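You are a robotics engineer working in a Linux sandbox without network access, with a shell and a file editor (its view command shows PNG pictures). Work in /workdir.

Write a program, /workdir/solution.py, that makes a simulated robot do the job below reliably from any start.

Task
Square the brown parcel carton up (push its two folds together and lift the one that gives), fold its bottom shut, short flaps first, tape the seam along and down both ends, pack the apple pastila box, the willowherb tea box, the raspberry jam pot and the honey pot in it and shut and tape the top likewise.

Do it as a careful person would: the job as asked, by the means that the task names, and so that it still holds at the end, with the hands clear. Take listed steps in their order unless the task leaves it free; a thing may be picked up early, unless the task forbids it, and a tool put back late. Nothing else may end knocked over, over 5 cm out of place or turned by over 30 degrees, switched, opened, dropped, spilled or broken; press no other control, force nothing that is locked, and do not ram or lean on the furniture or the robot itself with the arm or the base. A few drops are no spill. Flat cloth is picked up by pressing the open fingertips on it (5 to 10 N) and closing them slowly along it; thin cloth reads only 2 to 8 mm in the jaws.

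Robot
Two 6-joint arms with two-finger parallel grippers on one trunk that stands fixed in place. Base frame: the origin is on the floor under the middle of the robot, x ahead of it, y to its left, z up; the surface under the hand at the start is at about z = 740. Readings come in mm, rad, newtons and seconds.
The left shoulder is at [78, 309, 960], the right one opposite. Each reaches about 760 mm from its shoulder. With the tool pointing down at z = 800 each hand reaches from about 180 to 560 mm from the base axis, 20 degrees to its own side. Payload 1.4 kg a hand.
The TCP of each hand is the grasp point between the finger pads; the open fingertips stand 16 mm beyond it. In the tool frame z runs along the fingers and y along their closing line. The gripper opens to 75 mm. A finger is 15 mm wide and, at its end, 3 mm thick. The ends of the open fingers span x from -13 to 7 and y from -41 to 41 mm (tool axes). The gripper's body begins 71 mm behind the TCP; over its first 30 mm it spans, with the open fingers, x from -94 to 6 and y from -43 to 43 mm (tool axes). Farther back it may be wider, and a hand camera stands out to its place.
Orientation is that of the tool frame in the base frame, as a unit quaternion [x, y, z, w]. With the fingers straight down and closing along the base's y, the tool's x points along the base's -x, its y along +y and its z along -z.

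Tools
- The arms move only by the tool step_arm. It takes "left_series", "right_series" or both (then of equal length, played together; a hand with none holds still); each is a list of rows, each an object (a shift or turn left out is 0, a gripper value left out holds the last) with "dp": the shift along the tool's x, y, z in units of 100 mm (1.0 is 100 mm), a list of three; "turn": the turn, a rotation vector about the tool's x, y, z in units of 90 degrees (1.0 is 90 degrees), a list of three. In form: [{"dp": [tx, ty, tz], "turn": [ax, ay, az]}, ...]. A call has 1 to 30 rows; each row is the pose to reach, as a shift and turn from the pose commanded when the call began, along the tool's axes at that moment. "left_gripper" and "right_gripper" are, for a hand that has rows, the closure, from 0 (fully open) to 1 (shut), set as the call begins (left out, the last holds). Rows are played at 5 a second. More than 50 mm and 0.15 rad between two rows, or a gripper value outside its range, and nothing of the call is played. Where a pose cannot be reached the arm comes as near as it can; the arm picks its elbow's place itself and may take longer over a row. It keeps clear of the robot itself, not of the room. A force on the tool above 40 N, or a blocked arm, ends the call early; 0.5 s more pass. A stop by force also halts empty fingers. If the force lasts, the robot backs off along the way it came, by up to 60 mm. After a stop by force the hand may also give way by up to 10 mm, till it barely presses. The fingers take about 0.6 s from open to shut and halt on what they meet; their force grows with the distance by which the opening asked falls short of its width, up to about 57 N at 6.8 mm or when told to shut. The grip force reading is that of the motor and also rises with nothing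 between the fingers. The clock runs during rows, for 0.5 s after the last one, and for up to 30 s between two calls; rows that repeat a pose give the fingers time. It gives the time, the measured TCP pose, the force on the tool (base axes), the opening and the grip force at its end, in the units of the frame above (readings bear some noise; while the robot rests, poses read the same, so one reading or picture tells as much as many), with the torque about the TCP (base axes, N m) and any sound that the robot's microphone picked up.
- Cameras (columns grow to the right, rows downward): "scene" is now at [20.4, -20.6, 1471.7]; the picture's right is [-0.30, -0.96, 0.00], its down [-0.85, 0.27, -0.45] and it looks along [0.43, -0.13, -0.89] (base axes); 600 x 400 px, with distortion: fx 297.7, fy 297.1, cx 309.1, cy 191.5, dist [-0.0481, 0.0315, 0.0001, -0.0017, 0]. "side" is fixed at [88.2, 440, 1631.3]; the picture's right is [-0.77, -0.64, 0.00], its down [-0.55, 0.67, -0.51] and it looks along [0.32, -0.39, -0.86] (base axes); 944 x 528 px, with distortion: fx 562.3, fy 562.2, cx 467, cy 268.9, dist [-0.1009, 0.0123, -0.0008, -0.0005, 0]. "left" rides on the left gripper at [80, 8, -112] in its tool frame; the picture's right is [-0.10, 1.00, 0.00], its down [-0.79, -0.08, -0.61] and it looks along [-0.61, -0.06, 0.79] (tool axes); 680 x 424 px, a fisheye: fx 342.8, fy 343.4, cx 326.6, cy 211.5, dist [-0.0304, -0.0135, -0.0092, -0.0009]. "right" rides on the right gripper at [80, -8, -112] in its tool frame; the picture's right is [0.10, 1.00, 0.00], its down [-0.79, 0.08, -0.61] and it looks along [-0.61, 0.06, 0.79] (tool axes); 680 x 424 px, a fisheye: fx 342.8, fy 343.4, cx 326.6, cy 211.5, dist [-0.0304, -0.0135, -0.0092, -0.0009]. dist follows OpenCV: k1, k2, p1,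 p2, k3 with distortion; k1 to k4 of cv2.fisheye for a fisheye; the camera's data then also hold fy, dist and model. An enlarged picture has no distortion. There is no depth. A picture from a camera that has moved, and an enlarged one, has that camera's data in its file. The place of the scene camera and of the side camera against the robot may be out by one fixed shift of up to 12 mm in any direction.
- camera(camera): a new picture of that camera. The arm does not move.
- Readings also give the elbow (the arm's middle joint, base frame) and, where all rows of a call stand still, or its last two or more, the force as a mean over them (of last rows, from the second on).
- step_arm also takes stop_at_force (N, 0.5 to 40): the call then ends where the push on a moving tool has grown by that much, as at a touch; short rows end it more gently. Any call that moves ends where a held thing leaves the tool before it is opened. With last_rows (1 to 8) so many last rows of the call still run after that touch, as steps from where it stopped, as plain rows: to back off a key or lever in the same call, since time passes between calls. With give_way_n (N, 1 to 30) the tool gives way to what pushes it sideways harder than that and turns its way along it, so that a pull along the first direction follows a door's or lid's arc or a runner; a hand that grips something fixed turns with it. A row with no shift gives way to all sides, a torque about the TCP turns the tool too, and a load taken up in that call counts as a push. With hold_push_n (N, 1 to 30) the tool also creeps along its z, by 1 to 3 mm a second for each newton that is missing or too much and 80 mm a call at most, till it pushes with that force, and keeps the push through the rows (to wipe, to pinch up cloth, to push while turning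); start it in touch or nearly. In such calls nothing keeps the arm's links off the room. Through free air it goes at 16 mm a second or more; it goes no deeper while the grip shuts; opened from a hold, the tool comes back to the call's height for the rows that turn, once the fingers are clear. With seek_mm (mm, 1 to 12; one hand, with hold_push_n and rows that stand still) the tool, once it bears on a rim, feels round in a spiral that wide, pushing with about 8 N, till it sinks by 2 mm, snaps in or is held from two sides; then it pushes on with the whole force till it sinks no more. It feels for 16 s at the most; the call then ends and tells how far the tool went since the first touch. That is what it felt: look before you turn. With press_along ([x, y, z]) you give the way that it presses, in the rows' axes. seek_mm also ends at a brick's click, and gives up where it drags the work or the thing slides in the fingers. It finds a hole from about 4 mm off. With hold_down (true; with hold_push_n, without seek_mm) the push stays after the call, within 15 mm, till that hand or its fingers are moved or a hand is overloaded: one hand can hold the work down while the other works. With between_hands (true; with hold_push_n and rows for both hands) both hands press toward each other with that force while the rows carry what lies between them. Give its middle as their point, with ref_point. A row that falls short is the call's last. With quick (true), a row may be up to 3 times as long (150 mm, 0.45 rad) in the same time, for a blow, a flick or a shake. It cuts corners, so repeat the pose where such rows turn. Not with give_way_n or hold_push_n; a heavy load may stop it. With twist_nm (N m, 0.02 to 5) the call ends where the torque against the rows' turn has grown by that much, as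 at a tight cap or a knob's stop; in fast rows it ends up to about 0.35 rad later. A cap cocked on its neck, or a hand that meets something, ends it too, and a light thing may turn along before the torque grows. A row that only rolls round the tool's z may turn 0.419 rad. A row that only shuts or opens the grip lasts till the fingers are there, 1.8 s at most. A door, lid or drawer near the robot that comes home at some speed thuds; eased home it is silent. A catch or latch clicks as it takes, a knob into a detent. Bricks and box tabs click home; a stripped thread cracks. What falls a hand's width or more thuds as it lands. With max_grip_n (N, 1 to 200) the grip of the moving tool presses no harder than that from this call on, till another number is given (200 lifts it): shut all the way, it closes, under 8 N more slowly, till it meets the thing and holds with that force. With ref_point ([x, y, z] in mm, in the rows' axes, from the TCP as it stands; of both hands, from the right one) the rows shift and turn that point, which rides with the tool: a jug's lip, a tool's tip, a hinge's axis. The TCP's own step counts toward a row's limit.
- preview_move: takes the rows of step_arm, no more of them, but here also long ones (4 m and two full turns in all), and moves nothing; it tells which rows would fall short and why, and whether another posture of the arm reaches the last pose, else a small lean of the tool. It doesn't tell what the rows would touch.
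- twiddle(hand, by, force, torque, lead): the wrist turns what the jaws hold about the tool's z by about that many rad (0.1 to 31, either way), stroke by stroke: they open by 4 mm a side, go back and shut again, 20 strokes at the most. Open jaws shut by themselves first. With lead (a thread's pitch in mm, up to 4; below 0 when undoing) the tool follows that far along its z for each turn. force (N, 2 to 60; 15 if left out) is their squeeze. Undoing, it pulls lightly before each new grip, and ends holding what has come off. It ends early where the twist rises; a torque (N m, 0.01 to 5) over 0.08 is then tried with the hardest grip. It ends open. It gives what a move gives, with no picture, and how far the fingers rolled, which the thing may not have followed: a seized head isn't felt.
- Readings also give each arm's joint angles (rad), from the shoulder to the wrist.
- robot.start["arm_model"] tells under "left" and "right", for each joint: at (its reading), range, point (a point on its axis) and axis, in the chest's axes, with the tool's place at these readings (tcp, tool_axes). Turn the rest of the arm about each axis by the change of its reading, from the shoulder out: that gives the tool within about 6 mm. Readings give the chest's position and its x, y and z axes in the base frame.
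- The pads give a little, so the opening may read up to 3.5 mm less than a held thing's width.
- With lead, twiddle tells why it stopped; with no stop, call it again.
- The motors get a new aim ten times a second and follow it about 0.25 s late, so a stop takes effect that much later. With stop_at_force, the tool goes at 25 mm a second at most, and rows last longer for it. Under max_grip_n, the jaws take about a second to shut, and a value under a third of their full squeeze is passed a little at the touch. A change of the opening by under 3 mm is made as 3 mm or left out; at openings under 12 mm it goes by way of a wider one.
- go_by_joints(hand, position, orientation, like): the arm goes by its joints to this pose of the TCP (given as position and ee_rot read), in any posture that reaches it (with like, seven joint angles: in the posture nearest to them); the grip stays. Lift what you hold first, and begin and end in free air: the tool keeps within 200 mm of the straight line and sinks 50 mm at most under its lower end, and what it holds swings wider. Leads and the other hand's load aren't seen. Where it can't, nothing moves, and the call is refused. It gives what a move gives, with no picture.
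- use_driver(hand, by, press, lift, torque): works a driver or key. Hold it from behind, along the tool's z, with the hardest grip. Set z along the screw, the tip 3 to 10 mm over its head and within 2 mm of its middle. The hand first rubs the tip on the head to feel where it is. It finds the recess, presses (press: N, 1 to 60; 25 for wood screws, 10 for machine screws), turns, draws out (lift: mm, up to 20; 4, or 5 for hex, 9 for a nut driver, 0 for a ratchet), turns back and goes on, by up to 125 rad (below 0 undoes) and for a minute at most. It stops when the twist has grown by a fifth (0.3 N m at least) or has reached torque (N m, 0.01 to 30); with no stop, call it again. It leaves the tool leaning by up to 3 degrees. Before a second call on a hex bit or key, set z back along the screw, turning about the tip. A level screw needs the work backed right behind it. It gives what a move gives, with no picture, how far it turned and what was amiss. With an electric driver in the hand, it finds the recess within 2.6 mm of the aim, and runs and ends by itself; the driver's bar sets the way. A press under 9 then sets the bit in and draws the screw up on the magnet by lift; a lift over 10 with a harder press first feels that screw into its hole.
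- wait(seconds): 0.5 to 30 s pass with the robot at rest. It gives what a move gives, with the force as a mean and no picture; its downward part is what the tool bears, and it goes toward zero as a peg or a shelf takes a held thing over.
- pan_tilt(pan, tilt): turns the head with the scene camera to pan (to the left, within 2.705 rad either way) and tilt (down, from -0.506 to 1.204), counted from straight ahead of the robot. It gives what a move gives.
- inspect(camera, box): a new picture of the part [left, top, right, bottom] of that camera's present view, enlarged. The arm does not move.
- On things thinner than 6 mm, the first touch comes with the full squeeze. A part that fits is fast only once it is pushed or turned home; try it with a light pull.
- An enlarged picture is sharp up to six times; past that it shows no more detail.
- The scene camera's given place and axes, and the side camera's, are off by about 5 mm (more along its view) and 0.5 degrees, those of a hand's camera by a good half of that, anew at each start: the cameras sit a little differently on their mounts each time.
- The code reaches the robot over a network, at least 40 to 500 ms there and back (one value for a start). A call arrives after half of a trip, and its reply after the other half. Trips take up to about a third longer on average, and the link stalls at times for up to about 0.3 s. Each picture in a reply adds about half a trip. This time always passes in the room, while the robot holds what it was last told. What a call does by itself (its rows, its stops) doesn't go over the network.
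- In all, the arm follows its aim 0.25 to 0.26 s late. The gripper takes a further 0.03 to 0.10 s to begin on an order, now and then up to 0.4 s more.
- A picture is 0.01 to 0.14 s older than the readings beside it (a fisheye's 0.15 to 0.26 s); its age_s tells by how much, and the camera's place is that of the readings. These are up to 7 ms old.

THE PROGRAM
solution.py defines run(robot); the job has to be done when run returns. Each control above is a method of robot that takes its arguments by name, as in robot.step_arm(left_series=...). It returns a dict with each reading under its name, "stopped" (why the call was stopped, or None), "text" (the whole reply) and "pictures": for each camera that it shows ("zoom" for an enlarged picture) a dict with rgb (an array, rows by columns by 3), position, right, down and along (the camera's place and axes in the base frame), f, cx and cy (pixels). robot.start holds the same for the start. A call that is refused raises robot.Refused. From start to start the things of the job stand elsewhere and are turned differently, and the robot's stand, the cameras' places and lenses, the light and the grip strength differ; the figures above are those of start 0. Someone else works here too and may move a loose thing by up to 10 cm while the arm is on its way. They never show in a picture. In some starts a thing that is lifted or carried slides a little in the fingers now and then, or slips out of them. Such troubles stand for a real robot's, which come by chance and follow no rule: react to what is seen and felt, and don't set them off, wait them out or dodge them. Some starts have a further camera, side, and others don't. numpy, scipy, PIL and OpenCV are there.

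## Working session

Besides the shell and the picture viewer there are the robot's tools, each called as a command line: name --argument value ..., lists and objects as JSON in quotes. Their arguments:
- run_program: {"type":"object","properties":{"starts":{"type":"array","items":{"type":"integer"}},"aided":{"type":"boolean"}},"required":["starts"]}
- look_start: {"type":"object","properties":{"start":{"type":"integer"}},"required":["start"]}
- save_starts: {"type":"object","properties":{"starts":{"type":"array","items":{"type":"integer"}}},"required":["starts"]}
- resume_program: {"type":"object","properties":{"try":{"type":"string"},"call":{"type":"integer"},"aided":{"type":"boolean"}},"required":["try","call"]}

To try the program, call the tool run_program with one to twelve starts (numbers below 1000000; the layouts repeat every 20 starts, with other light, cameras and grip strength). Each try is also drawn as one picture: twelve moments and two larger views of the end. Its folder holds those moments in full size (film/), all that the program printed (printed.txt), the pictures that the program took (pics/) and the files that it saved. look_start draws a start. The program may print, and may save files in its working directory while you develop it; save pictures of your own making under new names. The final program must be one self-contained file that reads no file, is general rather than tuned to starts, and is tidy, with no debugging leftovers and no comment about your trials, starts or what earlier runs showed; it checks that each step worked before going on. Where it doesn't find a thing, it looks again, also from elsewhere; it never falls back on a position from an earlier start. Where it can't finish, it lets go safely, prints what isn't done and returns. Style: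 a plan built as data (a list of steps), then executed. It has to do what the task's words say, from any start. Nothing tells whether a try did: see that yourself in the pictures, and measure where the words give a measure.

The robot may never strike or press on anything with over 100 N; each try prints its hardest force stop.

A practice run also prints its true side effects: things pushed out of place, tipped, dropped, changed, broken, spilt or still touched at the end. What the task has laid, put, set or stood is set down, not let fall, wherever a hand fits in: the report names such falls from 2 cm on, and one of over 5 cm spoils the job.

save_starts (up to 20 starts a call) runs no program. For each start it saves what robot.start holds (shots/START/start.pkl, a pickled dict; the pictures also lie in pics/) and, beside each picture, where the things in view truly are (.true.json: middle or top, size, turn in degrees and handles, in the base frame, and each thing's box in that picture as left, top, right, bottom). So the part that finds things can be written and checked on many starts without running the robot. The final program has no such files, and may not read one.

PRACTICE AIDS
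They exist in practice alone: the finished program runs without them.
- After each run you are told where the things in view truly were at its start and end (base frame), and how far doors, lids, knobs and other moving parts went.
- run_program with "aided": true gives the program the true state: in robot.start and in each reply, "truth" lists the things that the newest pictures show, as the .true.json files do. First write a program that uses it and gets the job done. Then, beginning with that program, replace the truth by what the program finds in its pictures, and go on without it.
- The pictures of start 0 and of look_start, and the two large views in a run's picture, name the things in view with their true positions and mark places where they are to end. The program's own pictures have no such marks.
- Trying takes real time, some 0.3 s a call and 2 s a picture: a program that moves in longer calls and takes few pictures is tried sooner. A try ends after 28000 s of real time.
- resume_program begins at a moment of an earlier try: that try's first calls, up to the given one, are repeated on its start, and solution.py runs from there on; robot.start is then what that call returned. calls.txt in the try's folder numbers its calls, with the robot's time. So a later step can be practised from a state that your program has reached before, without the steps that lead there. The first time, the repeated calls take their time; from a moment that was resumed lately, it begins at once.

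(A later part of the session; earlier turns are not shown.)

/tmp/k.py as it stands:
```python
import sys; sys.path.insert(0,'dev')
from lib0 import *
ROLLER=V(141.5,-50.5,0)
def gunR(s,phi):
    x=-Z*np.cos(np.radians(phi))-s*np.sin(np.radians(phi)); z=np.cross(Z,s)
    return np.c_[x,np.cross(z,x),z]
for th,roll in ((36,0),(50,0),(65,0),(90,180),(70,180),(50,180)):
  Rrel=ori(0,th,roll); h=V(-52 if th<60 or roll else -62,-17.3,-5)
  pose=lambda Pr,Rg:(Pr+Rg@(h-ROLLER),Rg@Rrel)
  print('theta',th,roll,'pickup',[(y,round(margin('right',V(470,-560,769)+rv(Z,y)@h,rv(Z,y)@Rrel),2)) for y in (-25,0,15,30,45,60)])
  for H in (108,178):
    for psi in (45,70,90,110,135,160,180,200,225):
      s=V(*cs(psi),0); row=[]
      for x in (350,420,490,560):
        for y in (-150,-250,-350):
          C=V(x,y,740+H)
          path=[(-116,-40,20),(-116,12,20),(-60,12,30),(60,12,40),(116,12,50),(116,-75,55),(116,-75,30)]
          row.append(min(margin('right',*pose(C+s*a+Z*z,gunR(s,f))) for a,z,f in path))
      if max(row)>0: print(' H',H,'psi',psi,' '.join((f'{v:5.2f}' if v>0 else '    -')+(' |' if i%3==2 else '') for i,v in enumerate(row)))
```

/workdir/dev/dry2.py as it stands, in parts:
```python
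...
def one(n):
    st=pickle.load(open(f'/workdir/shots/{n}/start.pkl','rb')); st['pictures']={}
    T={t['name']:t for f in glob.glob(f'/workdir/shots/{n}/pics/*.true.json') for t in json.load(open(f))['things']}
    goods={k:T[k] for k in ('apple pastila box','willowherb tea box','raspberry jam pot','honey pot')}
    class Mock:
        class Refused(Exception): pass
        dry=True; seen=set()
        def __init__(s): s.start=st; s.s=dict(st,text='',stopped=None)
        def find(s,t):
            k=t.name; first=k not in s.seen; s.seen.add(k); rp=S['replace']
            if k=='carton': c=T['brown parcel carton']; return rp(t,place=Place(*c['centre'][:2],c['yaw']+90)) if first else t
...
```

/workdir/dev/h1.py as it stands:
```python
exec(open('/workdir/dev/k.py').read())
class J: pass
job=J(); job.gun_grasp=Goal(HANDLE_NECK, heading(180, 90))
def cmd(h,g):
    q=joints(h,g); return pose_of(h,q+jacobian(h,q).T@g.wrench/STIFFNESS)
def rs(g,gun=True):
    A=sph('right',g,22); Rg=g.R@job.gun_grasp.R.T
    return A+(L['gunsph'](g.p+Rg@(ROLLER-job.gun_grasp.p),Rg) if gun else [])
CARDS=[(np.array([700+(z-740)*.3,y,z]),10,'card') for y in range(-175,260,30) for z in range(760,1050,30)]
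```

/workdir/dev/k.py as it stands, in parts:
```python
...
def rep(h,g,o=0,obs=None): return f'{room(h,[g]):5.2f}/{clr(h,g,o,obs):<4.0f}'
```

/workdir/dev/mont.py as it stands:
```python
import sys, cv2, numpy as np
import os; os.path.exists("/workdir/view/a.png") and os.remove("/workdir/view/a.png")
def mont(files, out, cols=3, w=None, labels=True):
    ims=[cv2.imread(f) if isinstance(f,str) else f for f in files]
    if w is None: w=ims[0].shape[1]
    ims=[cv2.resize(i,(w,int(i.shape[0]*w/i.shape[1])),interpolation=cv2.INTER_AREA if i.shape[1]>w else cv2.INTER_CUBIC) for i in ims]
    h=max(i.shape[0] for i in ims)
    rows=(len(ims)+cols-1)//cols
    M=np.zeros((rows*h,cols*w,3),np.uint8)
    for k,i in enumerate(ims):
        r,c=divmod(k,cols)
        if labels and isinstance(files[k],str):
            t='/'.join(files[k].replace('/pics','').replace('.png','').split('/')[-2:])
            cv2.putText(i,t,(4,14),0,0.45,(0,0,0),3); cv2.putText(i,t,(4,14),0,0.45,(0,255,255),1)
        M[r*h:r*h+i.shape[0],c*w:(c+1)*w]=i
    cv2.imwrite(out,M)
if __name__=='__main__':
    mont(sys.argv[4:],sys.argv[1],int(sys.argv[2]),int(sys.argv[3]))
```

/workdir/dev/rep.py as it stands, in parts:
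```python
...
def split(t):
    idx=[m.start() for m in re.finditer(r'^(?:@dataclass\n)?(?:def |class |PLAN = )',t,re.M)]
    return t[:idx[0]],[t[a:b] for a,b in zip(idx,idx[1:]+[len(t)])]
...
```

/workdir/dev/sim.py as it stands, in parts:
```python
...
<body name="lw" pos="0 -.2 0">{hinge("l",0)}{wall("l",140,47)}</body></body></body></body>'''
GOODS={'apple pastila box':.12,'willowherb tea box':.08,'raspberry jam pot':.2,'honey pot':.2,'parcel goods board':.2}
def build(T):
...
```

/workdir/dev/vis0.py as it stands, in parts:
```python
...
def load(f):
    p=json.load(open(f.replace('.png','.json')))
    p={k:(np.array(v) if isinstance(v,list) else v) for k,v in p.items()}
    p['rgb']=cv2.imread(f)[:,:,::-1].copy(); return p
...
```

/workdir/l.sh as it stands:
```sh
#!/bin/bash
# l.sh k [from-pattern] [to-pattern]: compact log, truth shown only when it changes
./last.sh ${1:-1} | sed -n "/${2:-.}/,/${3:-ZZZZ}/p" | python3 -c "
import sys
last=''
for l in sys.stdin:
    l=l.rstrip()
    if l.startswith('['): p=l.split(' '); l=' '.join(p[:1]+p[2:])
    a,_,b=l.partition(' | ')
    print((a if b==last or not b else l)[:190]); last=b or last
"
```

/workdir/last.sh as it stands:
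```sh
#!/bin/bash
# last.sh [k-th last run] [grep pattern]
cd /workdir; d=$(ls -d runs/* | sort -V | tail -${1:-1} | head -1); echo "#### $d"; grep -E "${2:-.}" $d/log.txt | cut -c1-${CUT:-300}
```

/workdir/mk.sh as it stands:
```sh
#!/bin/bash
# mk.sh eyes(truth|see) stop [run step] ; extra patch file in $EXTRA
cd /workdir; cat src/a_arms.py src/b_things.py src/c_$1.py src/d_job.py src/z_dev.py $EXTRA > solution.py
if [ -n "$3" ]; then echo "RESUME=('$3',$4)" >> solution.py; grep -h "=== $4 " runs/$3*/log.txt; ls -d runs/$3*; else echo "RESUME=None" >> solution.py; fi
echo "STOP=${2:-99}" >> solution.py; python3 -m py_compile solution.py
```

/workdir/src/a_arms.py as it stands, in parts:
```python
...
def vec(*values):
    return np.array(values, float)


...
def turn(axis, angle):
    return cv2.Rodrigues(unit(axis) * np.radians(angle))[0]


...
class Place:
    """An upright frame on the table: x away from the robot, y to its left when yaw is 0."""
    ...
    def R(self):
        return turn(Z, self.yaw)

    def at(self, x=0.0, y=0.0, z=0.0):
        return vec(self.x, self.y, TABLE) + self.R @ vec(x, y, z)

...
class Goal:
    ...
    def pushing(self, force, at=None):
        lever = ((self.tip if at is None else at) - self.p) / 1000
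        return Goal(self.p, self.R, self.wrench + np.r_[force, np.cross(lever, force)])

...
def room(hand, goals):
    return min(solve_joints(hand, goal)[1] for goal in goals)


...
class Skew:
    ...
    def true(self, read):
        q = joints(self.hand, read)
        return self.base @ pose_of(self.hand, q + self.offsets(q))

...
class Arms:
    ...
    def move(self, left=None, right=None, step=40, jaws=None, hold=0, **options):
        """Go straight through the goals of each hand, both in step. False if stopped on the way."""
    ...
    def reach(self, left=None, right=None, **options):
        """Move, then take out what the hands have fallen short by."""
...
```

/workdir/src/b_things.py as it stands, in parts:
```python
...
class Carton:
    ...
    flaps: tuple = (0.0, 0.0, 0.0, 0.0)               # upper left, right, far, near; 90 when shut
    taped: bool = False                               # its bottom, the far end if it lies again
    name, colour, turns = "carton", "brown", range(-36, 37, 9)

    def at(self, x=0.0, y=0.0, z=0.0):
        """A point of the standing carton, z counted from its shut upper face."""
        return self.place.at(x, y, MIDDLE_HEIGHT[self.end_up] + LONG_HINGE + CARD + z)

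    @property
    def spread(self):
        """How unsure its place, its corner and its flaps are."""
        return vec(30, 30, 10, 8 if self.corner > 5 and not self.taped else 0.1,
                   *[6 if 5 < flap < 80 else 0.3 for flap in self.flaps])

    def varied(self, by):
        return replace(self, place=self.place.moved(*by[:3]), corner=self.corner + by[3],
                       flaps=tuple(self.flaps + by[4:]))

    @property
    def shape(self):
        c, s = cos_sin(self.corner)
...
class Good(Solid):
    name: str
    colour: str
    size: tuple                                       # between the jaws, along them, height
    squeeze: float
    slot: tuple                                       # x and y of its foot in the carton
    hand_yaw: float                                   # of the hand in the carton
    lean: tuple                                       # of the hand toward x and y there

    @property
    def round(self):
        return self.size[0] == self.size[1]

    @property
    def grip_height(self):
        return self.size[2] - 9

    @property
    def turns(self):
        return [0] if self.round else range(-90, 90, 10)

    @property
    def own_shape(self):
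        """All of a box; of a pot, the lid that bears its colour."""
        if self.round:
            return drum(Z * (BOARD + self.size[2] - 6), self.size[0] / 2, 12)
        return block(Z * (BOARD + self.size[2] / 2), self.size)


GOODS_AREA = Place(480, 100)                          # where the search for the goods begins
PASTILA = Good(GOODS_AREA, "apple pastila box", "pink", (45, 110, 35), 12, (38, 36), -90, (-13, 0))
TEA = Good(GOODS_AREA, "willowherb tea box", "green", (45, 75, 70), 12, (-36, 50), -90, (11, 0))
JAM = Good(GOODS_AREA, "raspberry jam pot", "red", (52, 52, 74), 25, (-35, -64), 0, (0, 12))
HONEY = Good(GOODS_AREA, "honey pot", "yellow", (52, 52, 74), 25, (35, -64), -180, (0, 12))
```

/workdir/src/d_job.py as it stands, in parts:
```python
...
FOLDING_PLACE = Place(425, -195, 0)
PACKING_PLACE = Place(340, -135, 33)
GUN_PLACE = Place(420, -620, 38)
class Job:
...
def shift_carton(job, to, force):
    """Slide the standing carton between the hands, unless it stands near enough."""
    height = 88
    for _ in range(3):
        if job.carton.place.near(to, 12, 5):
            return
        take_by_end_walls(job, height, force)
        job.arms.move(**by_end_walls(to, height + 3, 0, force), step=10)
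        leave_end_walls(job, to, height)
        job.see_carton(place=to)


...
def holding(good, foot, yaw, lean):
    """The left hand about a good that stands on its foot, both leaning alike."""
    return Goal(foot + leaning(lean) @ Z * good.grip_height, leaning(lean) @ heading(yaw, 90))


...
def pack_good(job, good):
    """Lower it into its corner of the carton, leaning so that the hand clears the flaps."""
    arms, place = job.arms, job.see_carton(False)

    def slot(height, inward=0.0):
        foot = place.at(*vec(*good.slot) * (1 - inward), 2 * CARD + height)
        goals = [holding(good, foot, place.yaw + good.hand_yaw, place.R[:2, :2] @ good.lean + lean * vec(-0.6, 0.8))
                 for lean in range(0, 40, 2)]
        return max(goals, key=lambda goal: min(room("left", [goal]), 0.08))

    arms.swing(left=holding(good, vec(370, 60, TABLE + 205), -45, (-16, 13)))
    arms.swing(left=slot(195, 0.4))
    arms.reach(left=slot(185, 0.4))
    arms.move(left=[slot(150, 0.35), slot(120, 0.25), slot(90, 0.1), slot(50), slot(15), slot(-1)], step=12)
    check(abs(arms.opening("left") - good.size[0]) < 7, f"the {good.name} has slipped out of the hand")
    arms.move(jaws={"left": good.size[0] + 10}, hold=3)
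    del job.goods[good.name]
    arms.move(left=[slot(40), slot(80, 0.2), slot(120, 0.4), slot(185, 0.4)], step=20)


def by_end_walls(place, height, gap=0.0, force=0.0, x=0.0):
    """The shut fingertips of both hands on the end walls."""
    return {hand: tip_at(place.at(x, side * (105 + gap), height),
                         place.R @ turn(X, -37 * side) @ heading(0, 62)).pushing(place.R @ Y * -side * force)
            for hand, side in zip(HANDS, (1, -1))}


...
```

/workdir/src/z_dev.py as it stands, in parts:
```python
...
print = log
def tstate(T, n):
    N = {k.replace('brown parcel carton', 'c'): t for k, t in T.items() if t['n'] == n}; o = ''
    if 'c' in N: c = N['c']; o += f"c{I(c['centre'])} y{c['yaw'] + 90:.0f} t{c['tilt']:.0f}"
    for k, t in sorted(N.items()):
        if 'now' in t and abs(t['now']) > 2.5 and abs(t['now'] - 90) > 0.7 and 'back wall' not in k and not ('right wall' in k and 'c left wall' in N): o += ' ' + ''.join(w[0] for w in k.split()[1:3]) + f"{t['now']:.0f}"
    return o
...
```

```bash
cd /workdir && sed -i "s/    for k, t in sorted(N.items()):\n        if 'now'/XX/; s/if 'now' in t and abs(t\['now'\]) > 2.5 and/if 'now' in t and abs(t['now']) > 2.5 and abs(t['now'] - 90) > 0.7 and/" src/z_dev.py; ./l.sh 1 | sed 's/ [a-z][a-z]90//g'; cat > m.sh <<'E'
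#!/bin/bash
cd /workdir; d=$(ls -d runs/* | sort -V | tail -${1:-1} | head -1); rm -f view/a.png; python3 dev/mont.py view/a.png ${3:-3} ${4:-440} $(ls $d/v*.png | tail -${2:-9})
E
chmod +x m.sh; ./m.sh 1 12 4 340
```

```text
#### runs/067_start2
=== 15 @189 look at the bottom tape t=425 cpu=1
[190] R(190,-573,972) e(-1,-1,-2) F(1,-2,1) o62 | c(353,-194,861) y0 t90
[191] see carton (425,-195,1) err(0,-1,1) k89 f(90,90,90,90) 1.0/0.86
tape (12,13,13,14,14,14,14,15,15,15,16,16,16,17,17,17,17,17,18) (33,35,38,39,41,42,43,44,45,45,46,47,48,48,49,49,49,49,50) (14,15,15,15,16,16,16,16,16,17,17,17,18,18,18,18,18,18,18)
[193] L(386,-27,929) e(-1,-1,-1) F(-1,0,1) o0 R(391,-367,928) e(-1,-1,-2) F(0,1,0) o62 | c(353,-194,861) y0 t90
tape (27,28,29) (43,44,46) (28,29,29)
tape (16,15,15) (50,50,50) (15,16,16)
=== 16 @195 tip the carton on its side t=433 cpu=1
[196] L(420,-51,991) e(-3,-1,0) F(-2,2,-1) o0 R(426,-341,991) e(-1,0,0) F(-2,2,-1) o0
[197] see carton (425,-196,1) err(0,-2,1) k89 f(90,90,90,90) 1.0/0.85
[198] L(377,-75,851) e(0,0,-1) F(1,0,1) o0 R(380,-319,851) e(-1,-2,-1) F(0,-1,2) o0
[199] R(377,-316,848) e(-4,1,-4) F(-2,1,-1) o0
[200] L(378,-88,852) e(1,3,0) F(0,3,0) o0 R(381,-303,852) e(1,-2,0) F(1,-2,0) o0 | c(355,-195,861) y0 t90
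[201] L(379,-89,853) e(1,2,1) F(1,7,1) o0 R(381,-302,852) e(0,-1,0) F(2,-8,-1) o0
[202] L(429,-87,911) e(-5,4,-9) F(-2,7,0) o0 R(438,-300,922) e(2,1,2) F(-1,-6,0) o0 | c(452,-192,922) y2 t161
[203] L(397,-116,883) e(-4,4,-7) F(1,7,1) o0 R(401,-329,889) e(0,1,-1) F(0,-6,0) o0 | c(415,-221,896) y0 t173
[204] L(403,-121,863) e(2,-1,10) F(0,6,2) o0 R(407,-333,858) e(6,-3,5) F(0,-5,2) o0 | c(416,-226,885) y0 t180
[205] L(408,-94,848) e(-2,1,-5) F(0,-1,0) o0 R(411,-354,854) e(1,1,1) F(-2,2,1) o0
[206] L(408,-70,967) e(-2,0,-3) F(0,0,-2) o0 R(410,-378,970) e(0,2,0) F(1,0,-1) o0
[207] see carton (416,-227,0) err(0,-1,0) k90 f(0,0,0,0) 1.0/0.94
=== 17 @207 stand it upright t=450 cpu=1
[208] R(191,-572,973) e(0,1,-1) F(0,0,0) o0
[209] L(270,-216,983) e(0,1,-1) F(0,0,2) o50
[210] see carton (416,-227,0) err(0,-1,0) k90 f(0,0,0,0) 0.5/1.00
[211] L(271,-216,884) e(-3,0,-2) F(-1,1,2) o50
[212] L(273,-217,888) e(0,-1,1) F(-2,1,2) o50
[213] L(318,-216,890) e(1,-1,4) F(0,1,0) o50
[214] L(345,-215,934) e(1,0,-6) F(0,0,-2) o22 | c(437,-223,893) y2 t167
[215] L(345,-216,937) e(1,0,-3) F(0,0,-1) o3 | c(439,-224,896) y2 t163
[216] L(395,-82,909) e(1,3,-7) F(1,-1,-1) o3 | c(398,-85,802) y34 t91
[217] L(398,-86,900) e(4,0,7) F(-1,2,2) o3 | c(402,-93,795) y34 t90
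[218] L(397,-86,900) e(4,0,7) F(0,0,1) o30 | c(402,-92,792) y34 t90
[219] L(364,44,976) e(0,-1,2) F(1,-2,-1) o30 | c(402,-92,792) y34 t90
[220] see carton (340,-134,35) err(-2,-1,1) k90 f(0,0,0,0) 1.0/0.89
=== 18 @220 pick up the apple pastila box t=477 cpu=1
[221] L(282,480,964) e(-1,-2,0) F(0,0,-2) o30 | c(402,-92,792) y34 t90
[222] see apple pastila box (526,129,4) err(-4,-1,0) 0.9/0.25 0.5/0.59
[223] L(527,126,865) e(-1,-2,2) F(-5,3,-1) o66 | c(402,-92,792) y34 t90
[224] see apple pastila box (526,129,4) err(-4,-1,0) 0.7/0.68 0.5/0.36
[225] L(527,126,801) e(0,-2,1) F(-5,2,0) o66
[226] L(528,126,802) e(2,-3,2) F(0,0,0) o66
[227] L(526,127,759) e(0,-2,1) F(-2,1,0) o66 | c(402,-92,792) y34 t90
[228] L(531,125,759) e(4,-4,1) F(2,-1,3) o44
[229] L(525,130,848) e(-3,1,-10) F(0,0,-3) o44 | c(402,-92,792) y34 t90
=== 19 @229 pack it t=495 cpu=2
[230] see carton (340,-133,35) err(-2,-1,1) k90 f(0,0,0,0) 1.0/0.94
[231] L(365,62,949) e(-3,0,-5) F(2,-2,0) o44 | c(402,-92,792) y34 t90
[232] L(341,-101,949) e(-3,0,-2) F(-3,5,-3) o44
[233] L(340,-101,934) e(-3,1,-7) F(2,-3,-1) o44
[234] L(342,-101,937) e(-2,1,-5) F(2,-5,0) o44
[235] L(346,-82,784) e(-3,1,28) F(0,-4,9) o44 | c(401,-91,795) y34 t90
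[236] L(345,-79,783) e(-4,4,28) F(-1,-3,9) o56 | c(401,-92,793) y34 t90 lt-3
[237] L(345,-101,944) e(2,1,3) F(0,1,-1) o56 | c(401,-92,792) y33 t90
=== 20 @237 pick up the honey pot t=511 cpu=2
```

View /workdir/view/a.png

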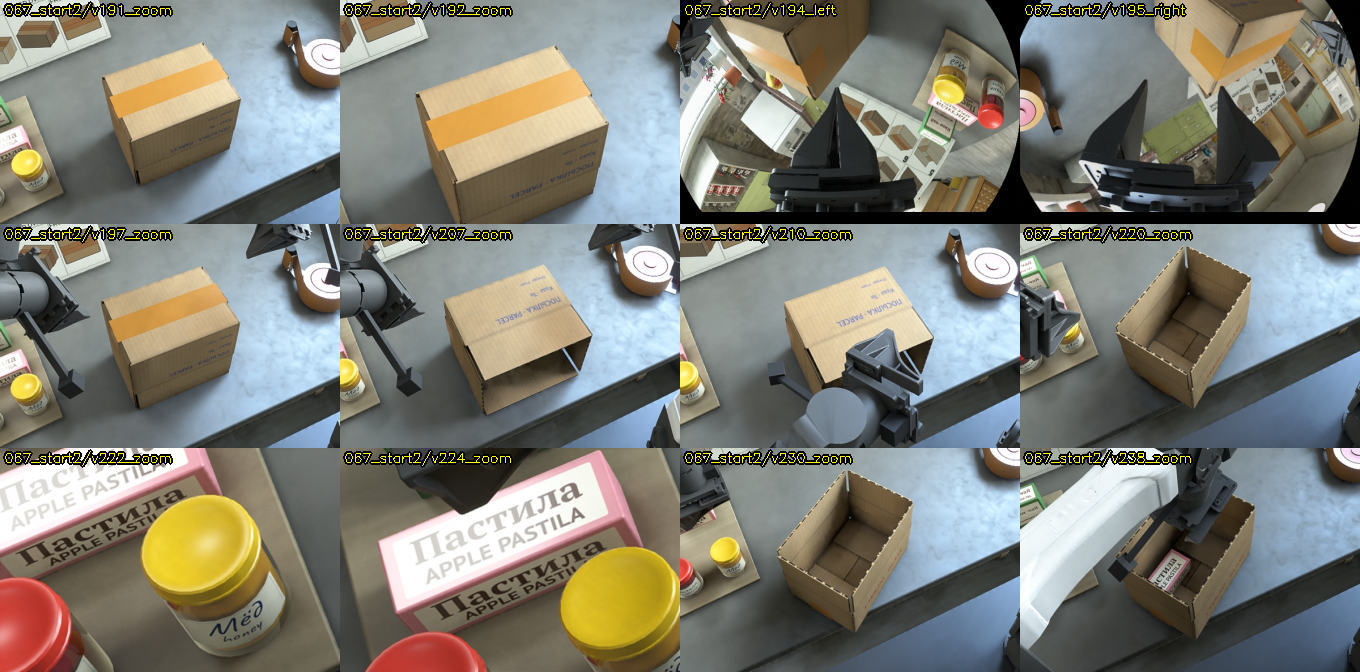

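```bash
cd /workdir; cat > /tmp/a.py <<'E'
exec(open('/workdir/dev/h1.py').read())
B=[]
for n in range(20):
    T={t['name']:t for f in glob.glob(f'/workdir/shots/{n}/pics/*.true.json') for t in json.load(open(f))['things']}
    b=T['parcel goods board']; R=turn(Z,b['yaw'])
    B+=[np.array(b['centre'])+R@vec(i*80,j*130,0) for i in np.linspace(-1,1,9) for j in np.linspace(-1,1,13)]
B=np.array(B)
for P in [Place(340,-135,33),Place(335,-100,33),Place(330,-90,33),Place(330,-80,33),Place(325,-90,25),Place(325,-75,20),Place(320,-80,15)]:
    d=np.abs((B-P.at())@P.R)[:,:2]-(74,104)
    o=f'{P} board {np.linalg.norm(np.maximum(d,0),axis=1).min():.0f} near {P.at(-74,104)[0]:.0f} '
    for g,lean in ((PASTILA,(-13,-10)),(TEA,(11,0)),(JAM,(0,12)),(HONEY,(0,12))):
        o+=f"{room('left',[holding(g,P.at(*g.slot,h),P.yaw+g.hand_yaw,P.R[:2,:2]@lean) for h in (7,15)]):.2f} "
    print(o,[rep(h,g,0) for h,g in by_end_walls(P,88,16).items()])
E
python3 /tmp/a.py
```

```text
Traceback (most recent call last):
  File "/tmp/a.py", line 5, in <module>
    b=T['parcel goods board']; R=turn(Z,b['yaw'])
      ~^^^^^^^^^^^^^^^^^^^^^^
KeyError: 'parcel goods board'
```

```bash
cd /workdir && sed -i "s/    b=T\['parcel goods board'\];/    p=T['apple pastila box']; b=dict(yaw=p['yaw'],centre=p['centre']+turn(Z,p['yaw'])@vec(0,-8,0));/" /tmp/a.py && python3 /tmp/a.py
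```

```text
Place(x=340, y=-135, yaw=33) board 14 near 221 -0.43 0.10 0.03 0.04  [' 0.31/24  ', ' 0.73/70  ']
Place(x=335, y=-100, yaw=33) board 0 near 216 -0.11 0.41 0.34 0.35  [' 0.34/20  ', ' 0.74/70  ']
Place(x=330, y=-90, yaw=33) board 0 near 211 0.00 0.47 0.45 0.45  [' 0.34/15  ', ' 0.74/70  ']
Place(x=330, y=-80, yaw=33) board 0 near 211 0.09 0.50 0.53 0.44  [' 0.36/15  ', ' 0.74/70  ']
Place(x=325, y=-90, yaw=25) board 0 near 214 0.06 0.44 0.46 0.33  [' 0.38/24  ', ' 0.76/70  ']
Place(x=325, y=-75, yaw=20) board 0 near 220 0.21 0.46 0.58 0.23  [' 0.32/24  ', ' 0.75/70  ']
Place(x=320, y=-80, yaw=15) board 0 near 222 0.22 0.43 0.56 0.16  [' 0.33/24  ', ' 0.63/54  ']
```

```bash
cd /workdir && python3 - <<'E'
s=open('/tmp/a.py').read().split('for P in')[0]
exec(s)
import itertools
R=[]
for a in itertools.product(range(295,345,5),range(-140,-80,8),range(10,40,4)):
    P=Place(*a); d=np.abs((B-P.at())@P.R)[:,:2]-(74,104); b=np.linalg.norm(np.maximum(d,0),axis=1).min()
    if b<12 or P.at(-74,104)[0]<205: continue
    r=[room('left',[holding(g,P.at(*g.slot,h),P.yaw+g.hand_yaw,P.R[:2,:2]@lean) for h in (7,15)]) for g,lean in ((PASTILA,(-13,-10)),(TEA,(11,0)),(JAM,(0,12)),(HONEY,(0,12)))]
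    R.append((round(min(r),2),a,round(b),round(P.at(-74,104)[0]),np.round(r,2).tolist(),P))
R.sort(key=lambda r:-r[0])
for r in R[:10]: print(*r[:-1],[rep(h,g,0) for h,g in by_end_walls(r[-1],88,16).items()])
E
```

```text
-0.05 (300, -124, 10) 13 209 [-0.05, 0.32, 0.3, 0.16] [' 0.44/24  ', ' 0.52/24  ']
-0.06 (310, -116, 18) 13 207 [-0.06, 0.36, 0.32, 0.26] [' 0.43/24  ', ' 0.71/54  ']
-0.09 (305, -124, 14) 14 208 [-0.09, 0.31, 0.28, 0.22] [' 0.44/24  ', ' 0.62/35  ']
-0.1 (315, -116, 22) 13 207 [-0.1, 0.35, 0.3, 0.32] [' 0.45/24  ', ' 0.75/70  ']
-0.12 (300, -132, 10) 15 209 [-0.12, 0.25, 0.23, 0.17] [' 0.46/24  ', ' 0.54/24  ']
-0.13 (310, -124, 18) 16 207 [-0.13, 0.3, 0.26, 0.27] [' 0.45/24  ', ' 0.72/54  ']
-0.13 (325, -108, 34) 13 205 [-0.13, 0.41, 0.33, 0.34] [' 0.26/13  ', ' 0.73/70  ']
-0.14 (320, -116, 26) 13 208 [-0.14, 0.34, 0.28, 0.31] [' 0.48/24  ', ' 0.74/70  ']
-0.16 (305, -132, 14) 17 208 [-0.16, 0.24, 0.21, 0.22] [' 0.47/24  ', ' 0.64/35  ']
-0.16 (330, -108, 38) 12 208 [-0.16, 0.39, 0.31, 0.31] [' 0.15/13  ', ' 0.73/70  ']
```

```bash
cd /workdir && python3 - <<'E'
s=open('/workdir/src/b_things.py').read()
s=s.replace("""    @property
    def grip_height(self):
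        return self.size[2] - 9

""","").replace("    squeeze: float\n","    grip_height: float\n    squeeze: float\n")
s=s.replace("(45, 110, 35), 12, (38, 36), -90, (-13, 0)","(45, 110, 35), 34, 12, (38, 36), -90, (-13, -6)").replace("(45, 75, 70), 12","(45, 75, 70), 62, 12").replace("(52, 52, 74), 25","(52, 52, 74), 65, 25")
open('/workdir/src/b_things.py','w').write(s)
E
sed -i 's/PACKING_PLACE = Place(340, -135, 33)/PACKING_PLACE = Place(315, -118, 22)/' src/d_job.py
./mk.sh see 99 && python3 dev/dry2.py 2 | cut -c1-110 | tail -n +13; ./mk.sh see 27 067_start2 17
```

```text
   !! gap (21, 'heel', 'shelf+10')    [161] stand_carton:1269 L(26
   !! gap (21, 'heel', 'shelf+10')    [162] stand_carton:1269 L(26
   !! gap (24, 'heel', 'shelf+10')    [163] stand_carton:1270 L(31
   !! gap (20, 'heel', 'honey', '+10')    [174] pick_good:1196 L(529,1
   !! gap (20, 'heel', 'honey', '+10')    [175] pick_good:1197 L(529,1
   !! gap (14, 'finger', 'carton+10')    [236] fold_right_flap:1010 L
=== 34 @293 tape down its left end t=687 cpu=12
   !! gap (20, 'wrist', 'roll')    [300] roll:1305 R(446,107,87
=== 38 @324 end t=769 cpu=13

=== 17 @207 stand it upright t=450 cpu=1
runs/067_start2
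```

resume_program --try "067_start2" --call 207 --aided true

```text
start 2: the program ran to its end; ended at 658 s after 109 calls; force stops 0; side effects: none; picture: runs/068_start2/film.png
truly, at the start (base frame, mm): brown parcel carton middle [441.0, -173.0, 742.0], turned -102.0 degrees; apple pastila box middle [530.0, 130.0, 765.0], turned -86.0 degrees; brown parcel carton inside top [398.0, -164.0, 813.0], turned -102.0 degrees; willowherb tea box middle [613.0, 136.0, 783.0], turned -86.0 degrees; raspberry jam pot middle [439.0, 168.0, 785.0], turned -86.0 degrees; honey pot middle [445.0, 80.0, 785.0], turned -86.0 degrees; brown parcel carton left bottom flap middle [367.0, -127.0, 748.0], turned to 0.0 degrees (shut 90.0, open 0.0); brown parcel carton front bottom flap middle [357.0, -155.0, 742.0], turned to 0.0 degrees (shut 90.0, open 0.0); brown parcel carton back bottom flap middle [328.0, -292.0, 751.0], turned to 0.0 degrees (shut 90.0, open 0.0); brown parcel carton left wall middle [448.0, -144.0, 748.0], turned to 2.0 degrees (shut 90.0, open 0.0); brown parcel carton right bottom flap middle [326.0, -323.0, 744.0], turned to -0.0 degrees (shut 90.0, open 0.0); brown parcel carton back wall middle [412.0, -310.0, 751.0], turned to 178.0 degrees (shut 90.0, open 0.0); brown parcel carton right wall middle [406.0, -340.0, 744.0], turned to 2.0 degrees (shut 90.0, open 0.0); brown parcel carton left top flap middle [528.0, -161.0, 748.0], turned to 0.0 degrees (shut 90.0, open 0.0); brown parcel carton front top flap middle [526.0, -191.0, 742.0], turned to 0.0 degrees (shut 90.0, open 0.0); parcel goods board middle [522.0, 129.0, 744.0], turned -86.0 degrees
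truly, at the end (base frame, mm): brown parcel carton middle [491.0, -191.0, 792.0], turned -84.0 degrees; apple pastila box middle [444.0, -151.0, 765.0], turned -84.0 degrees; willowherb tea box middle [380.0, -141.0, 782.0], turned -80.0 degrees; raspberry jam pot middle [400.0, -265.0, 784.0], turned -63.0 degrees; honey pot middle [452.0, -256.0, 784.0], turned 120.0 degrees; brown parcel carton left top flap middle [409.0, -96.0, 875.0], turned to -0.9 degrees (shut 90.0, open 0.0); brown parcel carton right top flap middle [429.0, -299.0, 875.0], turned to -0.4 degrees (shut 90.0, open 0.0); brown parcel carton left wall middle [409.0, -96.0, 792.0], turned to 89.6 degrees (shut 90.0, open 0.0); brown parcel carton front top flap middle [490.0, -191.0, 879.0], turned to 0.8 degrees (shut 90.0, open 0.0); brown parcel carton back top flap middle [348.0, -205.0, 879.0], turned to 0.0 degrees (shut 90.0, open 0.0); brown parcel carton right wall middle [429.0, -299.0, 792.0], turned to 89.6 degrees (shut 90.0, open 0.0); brown parcel carton left bottom flap middle [413.0, -132.0, 745.0], turned to 89.8 degrees (shut 90.0, open 0.0); brown parcel carton back wall middle [348.0, -205.0, 792.0], turned to 90.4 degrees (shut 90.0, open 0.0); brown parcel carton right bottom flap middle [426.0, -264.0, 745.0], turned to 89.8 degrees (shut 90.0, open 0.0); brown parcel carton front bottom flap middle [455.0, -194.0, 742.0], turned to 90.1 degrees (shut 90.0, open 0.0); brown parcel carton back bottom flap middle [383.0, -202.0, 742.0], turned to 90.1 degrees (shut 90.0, open 0.0)
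truly, parts that move: brown parcel carton left bottom flap turns from 90 (shut) to 0 (open) degrees: 0 at the start, 0 to 90 on the way, 89.8 at the end; brown parcel carton front bottom flap turns from 90 (shut) to 0 (open) degrees: 0 at the start, 0 to 90.3 on the way, 90.1 at the end; brown parcel carton back bottom flap turns from 90 (shut) to 0 (open) degrees: 0 at the start, 0 to 90.3 on the way, 90.1 at the end; brown parcel carton left wall turns from 90 (shut) to 0 (open) degrees: 2 at the start, 2 to 89.6 on the way, 89.6 at the end; brown parcel carton right bottom flap turns from 90 (shut) to 0 (open) degrees: -0 at the start, -0 to 90 on the way, 89.8 at the end; brown parcel carton back wall turns from 90 (shut) to 0 (open) degrees: 178 at the start, 90.4 to 178 on the way, 90.4 at the end; brown parcel carton right wall turns from 90 (shut) to 0 (open) degrees: 2 at the start, 2 to 89.6 on the way, 89.6 at the end; brown parcel carton left top flap turns from 90 (shut) to 0 (open) degrees: 0 at the start, -1.8 to 0 on the way, -0.9 at the end
```

```bash
cd /workdir && ./l.sh 1 "=== 19"; ./m.sh 1 12 4 340
```

```text
=== 19 @229 pack it t=496 cpu=1
[230] see carton (315,-116,23) err(-2,-1,0) k90 f(0,0,0,0) 1.0/0.94
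[231] L(362,64,956) e(-3,0,-6) F(2,-2,-1) o44 | c(383,-87,792) y23 t90
[232] L(317,-85,956) e(-3,0,-3) F(-3,4,-2) o44
[233] L(317,-86,947) e(-4,0,-2) F(-2,6,-4) o44
[234] L(319,-87,948) e(-2,-1,-1) F(-2,3,-3) o44
[235] L(329,-65,782) e(-3,5,18) F(-2,2,6) o44 | c(383,-87,793) y22 t90
[236] L(329,-65,782) e(-3,5,18) F(-2,2,6) o56
[237] L(324,-85,949) e(3,1,0) F(1,-2,0) o56 | c(383,-87,792) y22 t90
=== 20 @237 pick up the honey pot t=512 cpu=1
[238] L(282,482,964) e(0,0,-1) F(2,1,1) o56
[239] see honey pot (440,78,-1) err(-5,-2,0) 1.0/0.00 1.0/0.68
[240] L(441,77,902) e(0,-1,0) F(0,1,-1) o74
[241] see honey pot (440,79,1) err(-5,-1,0) 1.0/0.75 1.0/0.72
[242] L(439,79,839) e(-1,0,0) F(-2,1,0) o74
[243] L(438,77,797) e(-2,-1,0) F(-2,2,1) o74
[244] L(437,79,794) e(-3,1,-3) F(-1,1,0) o51
[245] L(439,79,887) e(-1,1,-10) F(2,0,-3) o51
=== 21 @245 pack it t=529 cpu=2
[246] see carton (314,-115,23) err(-2,-1,1) k90 f(1,1,1,0) 1.0/0.94
[247] L(353,72,984) e(-4,1,-7) F(2,-2,-2) o51
[248] L(338,-128,981) e(-5,2,-9) F(1,-1,-2) o51
[249] L(337,-128,961) e(-6,2,-18) F(1,0,-3) o51
[250] L(341,-131,978) e(-2,-1,-1) F(2,-4,-1) o51
[251] L(370,-152,803) e(2,-1,9) F(-2,2,-1) o51
[252] L(372,-156,804) e(4,-5,10) F(1,0,0) o62
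[253] L(349,-131,997) e(6,-1,18) F(1,0,-2) o62 | c(383,-87,792) y23 t90
=== 22 @253 pick up the raspberry jam pot t=547 cpu=2
[254] L(281,481,963) e(-1,-1,-1) F(2,1,0) o62
[255] see raspberry jam pot (434,166,2) err(-5,-2,0) 1.0/0.00 0.4/0.96
[256] L(432,166,902) e(-1,0,0) F(-2,2,-1) o74
[257] see raspberry jam pot (434,166,3) err(-5,-2,0) 0.9/0.75 0.9/0.75
[258] L(433,164,839) e(0,-2,0) F(-1,0,0) o74
[259] L(433,164,797) e(-1,-2,0) F(1,0,0) o74
[260] L(431,166,794) e(-3,0,-3) F(-1,1,0) o51
[261] L(433,166,889) e(-1,0,-8) F(0,-1,-3) o51
=== 23 @261 pack it t=565 cpu=2
[262] see carton (315,-116,23) err(-2,-1,0) k90 f(0,0,1,0) 1.0/0.96
[263] L(353,71,983) e(-3,0,-8) F(2,-2,0) o51
[264] L(301,-143,981) e(-3,3,-8) F(-3,5,-5) o51
[265] L(301,-143,961) e(-2,3,-17) F(2,-4,-1) o51
[266] L(302,-145,977) e(-1,1,-1) F(-2,2,-3) o51
[267] L(304,-181,806) e(0,-2,12) F(2,-1,3) o51
[268] L(306,-185,807) e(2,-6,13) F(-1,1,0) o62
[269] L(306,-147,991) e(2,-1,12) F(-1,2,-1) o62
=== 24 @269 pick up the willowherb tea box t=581 cpu=3
[270] L(280,482,963) e(-2,1,-1) F(1,2,1) o62
[271] see willowherb tea box NONE 1.0/0.00 0.1/1.00
[272] see willowherb tea box (611,135,4) err(-2,0,0) 1.0/0.00 1.0/1.00
[273] L(616,130,903) e(-1,-3,3) F(-6,3,-2) o67
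[274] see willowherb tea box (610,135,5) err(-3,0,1) 0.8/1.00
[275] L(616,130,840) e(0,-3,3) F(-6,2,-1) o67
[276] L(616,132,836) e(0,-2,-1) F(-4,1,0) o67
[277] L(614,132,793) e(-2,-1,-2) F(-2,1,1) o67
[278] L(617,132,794) e(1,-2,-1) F(0,-1,0) o44
[279] L(615,134,884) e(-2,1,-11) F(5,-2,0) o44
=== 25 @279 pack it t=600 cpu=3
[280] see carton (315,-116,24) err(-2,-1,1) k90 f(0,0,1,1) 1.0/0.94
[281] L(356,71,984) e(-2,1,-4) F(2,-1,0) o44
[282] L(282,-83,985) e(-1,1,-1) F(-2,4,-2) o44
[283] L(283,-84,976) e(-1,0,0) F(0,0,0) o44
[284] L(267,-81,796) e(-3,-1,5) F(0,2,3) o44
[285] L(268,-82,795) e(-2,-1,4) F(0,0,1) o55 | c(382,-87,792) y23 t90
[286] L(284,-84,974) e(0,1,-2) F(1,-1,1) o55
=== 26 @286 set the carton straight t=616 cpu=3
[287] L(258,18,924) e(1,1,0) F(1,0,0) o0 R(371,-250,921) e(-1,-1,-3) F(-3,1,-1) o0
[288] see carton (314,-116,24) err(-2,-1,1) k90 f(0,0,1,1) 1.0/0.98
[289] L(265,-4,827) e(-1,1,-1) F(1,0,2) o0 R(361,-229,828) e(-2,-2,0) F(0,0,1) o0
[290] R(360,-226,826) e(-3,1,-2) F(0,0,1) o0
[291] L(272,-16,826) e(0,3,-2) F(0,3,0) o0 R(356,-215,825) e(0,-3,-3) F(1,-2,-2) o0
[292] L(274,-19,829) e(1,1,1) F(-4,13,0) o0 R(353,-212,826) e(-4,0,-2) F(5,-11,0) o0 | c(382,-86,792) y23 t90
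[293] L(397,-101,831) e(-28,-11,0) F(-7,13,0) o0 R(435,-304,827) e(10,-4,-4) F(1,-11,-3) o0 | c(489,-187,792) y11 t90
[294] L(422,-67,825) e(-3,-2,-3) F(2,-2,0) o0 R(427,-325,828) e(2,0,0) F(-2,2,0) o0 | c(491,-191,792) y7 t90
[295] L(424,-41,968) e(-1,-1,-2) F(1,-2,-1) o0 R(427,-350,969) e(2,0,-1) F(1,1,-1) o0
[296] see carton (419,-200,7) err(-1,0,0) k90 f(0,0,1,1) 1.0/1.00
[297] L(401,-56,922) e(0,0,-2) F(1,0,0) o0 R(437,-345,924) e(1,-1,0) F(-2,1,0) o0
[298] see carton (419,-200,7) err(-1,0,0) k90 f(0,0,1,1) 1.0/0.99
[299] L(404,-78,827) e(0,1,-1) F(-2,1,2) o0 R(433,-321,828) e(-1,-1,0) F(2,-1,0) o0
[300] L(406,-94,828) e(0,2,0) F(-2,3,1) o0 R(428,-307,826) e(-4,-3,-2) F(0,-1,-1) o0
[301] L(406,-97,831) e(0,-1,3) F(-2,12,0) o0 R(426,-303,826) e(-6,1,-2) F(1,-12,0) o0 | c(491,-190,792) y7 t90
[302] L(407,-97,830) e(-18,-7,-1) F(-4,13,2) o0 R(426,-303,826) e(1,-3,-5) F(4,-14,-2) o0
[303] L(423,-68,827) e(-2,-3,-1) F(1,-2,0) o0 R(426,-326,829) e(1,-1,1) F(-2,1,0) o0 | c(491,-191,792) y6 t90
[304] L(423,-41,967) e(-2,-1,-3) F(0,-1,-1) o0 R(424,-351,969) e(-1,-1,-1) F(-1,0,-1) o0
[305] see carton (418,-199,6) err(-1,0,0) k90 f(0,0,1,1) 1.0/1.00
[306] L(403,-56,922) e(0,-1,-2) F(1,-1,2) o0 R(433,-344,922) e(-2,-1,-2) F(-2,1,1) o0
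[307] see carton (419,-199,6) err(-1,0,0) k90 f(0,0,1,1) 1.0/0.99
[308] L(405,-79,827) e(0,0,-1) F(0,0,0) o0 R(431,-320,828) e(0,-1,0) F(0,0,1) o0
[309] L(407,-92,828) e(0,2,0) F(-2,4,1) o0 R(427,-306,825) e(-3,-3,-3) F(2,-3,-2) o0
[310] L(407,-96,830) e(0,-1,2) F(-3,13,1) o0 R(425,-302,826) e(-5,1,-2) F(3,-12,0) o0
[311] L(408,-96,830) e(-17,-6,-1) F(-4,13,2) o0 R(425,-302,826) e(0,-2,-5) F(2,-12,0) o0
[312] L(422,-65,825) e(-3,0,-3) F(0,0,0) o0 R(426,-327,830) e(1,-2,2) F(1,-1,0) o0
[313] L(424,-41,967) e(-1,-1,-3) F(0,-1,-2) o0 R(425,-350,969) e(0,0,-1) F(1,0,-1) o0
[314] see carton (418,-199,6) err(-1,-1,0) k90 f(0,0,1,1) 1.0/0.99
=== 27 @314 fold the left top flap t=654 cpu=4
```

View /workdir/view/a.png

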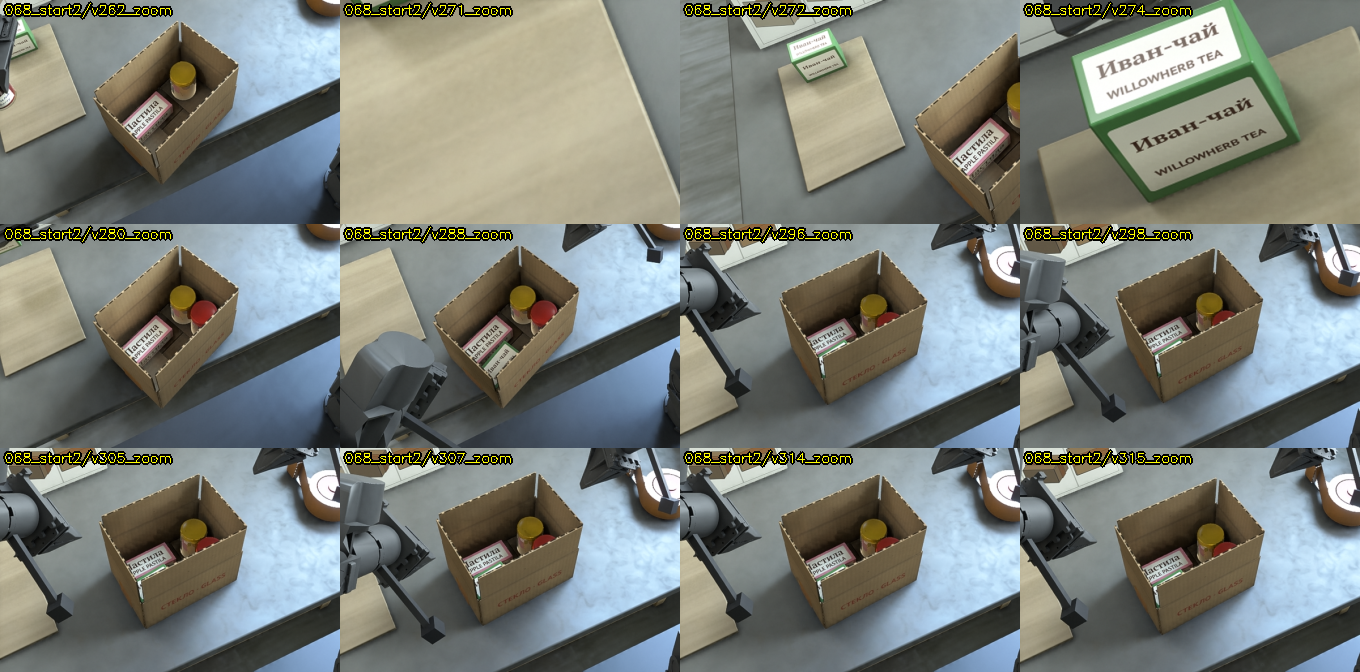

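```bash
cd /workdir && python3 - <<'E'
s=open('/workdir/src/b_things.py').read()
s=s.replace("    squeeze: float\n","    squeeze: float\n    weight: float\n").replace("34, 12, (","34, 12, 1.0, (").replace("62, 12, (","62, 12, 0.6, (").replace("65, 25, (","65, 25, 1.9, (")
open('/workdir/src/b_things.py','w').write(s)
s=open('/workdir/src/d_job.py').read()
s=s.replace("job.arms.move(**by_end_walls(to, height + 3, 0, force), step=10)","job.arms.reach(**by_end_walls(to, height + 3, 0, force), step=10)")
s=s.replace("""        return max(goals, key=lambda goal: min(room("left", [goal]), 0.08))
""","""        return max(goals, key=lambda goal: min(room("left", [goal]), 0.08)).pushing(Z * good.weight * load)
""").replace("def slot(height, inward=0.0):","def slot(height, inward=0.0, load=1):").replace("slot(15), slot(-1)]","slot(15), slot(4, load=0)]").replace("[slot(40), slot(80, 0.2), slot(120, 0.4), slot(185, 0.4)]","[slot(*spot, load=0) for spot in ((40, 0), (80, 0.2), (120, 0.4), (185, 0.4))]")
open('/workdir/src/d_job.py','w').write(s)
E
./mk.sh see 99 068_start2 26
```

```text
=== 26 @286 set the carton straight t=616 cpu=3
runs/068_start2
```

resume_program --try "068_start2" --call 286 --aided true

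```text
start 2: the program ran to its end; ended at 723 s after 57 calls; force stops 2, the hardest at 42 N; side effects: parcel left top is still touched; picture: runs/069_start2/film.png
truly, at the start (base frame, mm): brown parcel carton middle [441.0, -173.0, 742.0], turned -102.0 degrees; apple pastila box middle [530.0, 130.0, 765.0], turned -86.0 degrees; brown parcel carton inside top [398.0, -164.0, 813.0], turned -102.0 degrees; willowherb tea box middle [613.0, 136.0, 783.0], turned -86.0 degrees; raspberry jam pot middle [439.0, 168.0, 785.0], turned -86.0 degrees; honey pot middle [445.0, 80.0, 785.0], turned -86.0 degrees; brown parcel carton left bottom flap middle [367.0, -127.0, 748.0], turned to 0.0 degrees (shut 90.0, open 0.0); brown parcel carton front bottom flap middle [357.0, -155.0, 742.0], turned to 0.0 degrees (shut 90.0, open 0.0); brown parcel carton back bottom flap middle [328.0, -292.0, 751.0], turned to 0.0 degrees (shut 90.0, open 0.0); brown parcel carton left wall middle [448.0, -144.0, 748.0], turned to 2.0 degrees (shut 90.0, open 0.0); brown parcel carton right bottom flap middle [326.0, -323.0, 744.0], turned to -0.0 degrees (shut 90.0, open 0.0); brown parcel carton back wall middle [412.0, -310.0, 751.0], turned to 178.0 degrees (shut 90.0, open 0.0); brown parcel carton right wall middle [406.0, -340.0, 744.0], turned to 2.0 degrees (shut 90.0, open 0.0); brown parcel carton left top flap middle [528.0, -161.0, 748.0], turned to 0.0 degrees (shut 90.0, open 0.0); brown parcel carton front top flap middle [526.0, -191.0, 742.0], turned to 0.0 degrees (shut 90.0, open 0.0); parcel goods board middle [522.0, 129.0, 744.0], turned -86.0 degrees
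truly, at the end (base frame, mm): brown parcel carton middle [276.0, -609.0, 846.0], turned 7.0 degrees; apple pastila box middle [255.0, -590.0, 811.0], turned 24.0 degrees; brown parcel carton inside top [286.0, -525.0, 848.0], turned 7.0 degrees; willowherb tea box middle [424.0, -16.0, 775.0], turned -2.0 degrees; honey pot middle [270.0, -570.0, 770.0], turned 130.0 degrees; brown parcel carton left top flap middle [194.0, -564.0, 977.0], turned to -92.4 degrees (shut 90.0, open 0.0); brown parcel carton left wall middle [238.0, -545.0, 945.0], turned to 89.4 degrees (shut 90.0, open 0.0); brown parcel carton left bottom flap middle [283.0, -525.0, 913.0], turned to 89.7 degrees (shut 90.0, open 0.0); brown parcel carton back top flap middle [138.0, -516.0, 835.0], turned to 1.1 degrees (shut 90.0, open 0.0); brown parcel carton back wall middle [215.0, -479.0, 841.0], turned to 90.6 degrees (shut 90.0, open 0.0); brown parcel carton front top flap middle [197.0, -643.0, 839.0], turned to 3.6 degrees (shut 90.0, open 0.0); brown parcel carton back bottom flap middle [276.0, -490.0, 846.0], turned to 89.9 degrees (shut 90.0, open 0.0); brown parcel carton front bottom flap middle [307.0, -555.0, 849.0], turned to 89.9 degrees (shut 90.0, open 0.0); brown parcel carton right top flap middle [179.0, -578.0, 737.0], turned to 1.3 degrees (shut 90.0, open 0.0); brown parcel carton right wall middle [253.0, -543.0, 742.0], turned to 89.4 degrees (shut 90.0, open 0.0); radio tuning knob middle [392.0, -802.0, 946.0], turned to 0.0 degrees (shut 0.0, open 270.0)
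truly, parts that move: brown parcel carton left bottom flap turns from 90 (shut) to 0 (open) degrees: 0 at the start, 0 to 89.8 on the way, 89.7 at the end; brown parcel carton front bottom flap turns from 90 (shut) to 0 (open) degrees: 0 at the start, 0 to 90.3 on the way, 89.9 at the end; brown parcel carton back bottom flap turns from 90 (shut) to 0 (open) degrees: 0 at the start, 0 to 90.1 on the way, 89.9 at the end; brown parcel carton left wall turns from 90 (shut) to 0 (open) degrees: 2 at the start, 2 to 89.6 on the way, 89.4 at the end; brown parcel carton right bottom flap turns from 90 (shut) to 0 (open) degrees: -0 at the start, -0 to 89.8 on the way, 89.7 at the end; brown parcel carton back wall turns from 90 (shut) to 0 (open) degrees: 178 at the start, 90.4 to 178 on the way, 90.6 at the end; brown parcel carton right wall turns from 90 (shut) to 0 (open) degrees: 2 at the start, 2 to 89.6 on the way, 89.4 at the end; brown parcel carton left top flap turns from 90 (shut) to 0 (open) degrees: 0 at the start, -92.4 to 2.9 on the way, -92.4 at the end
```

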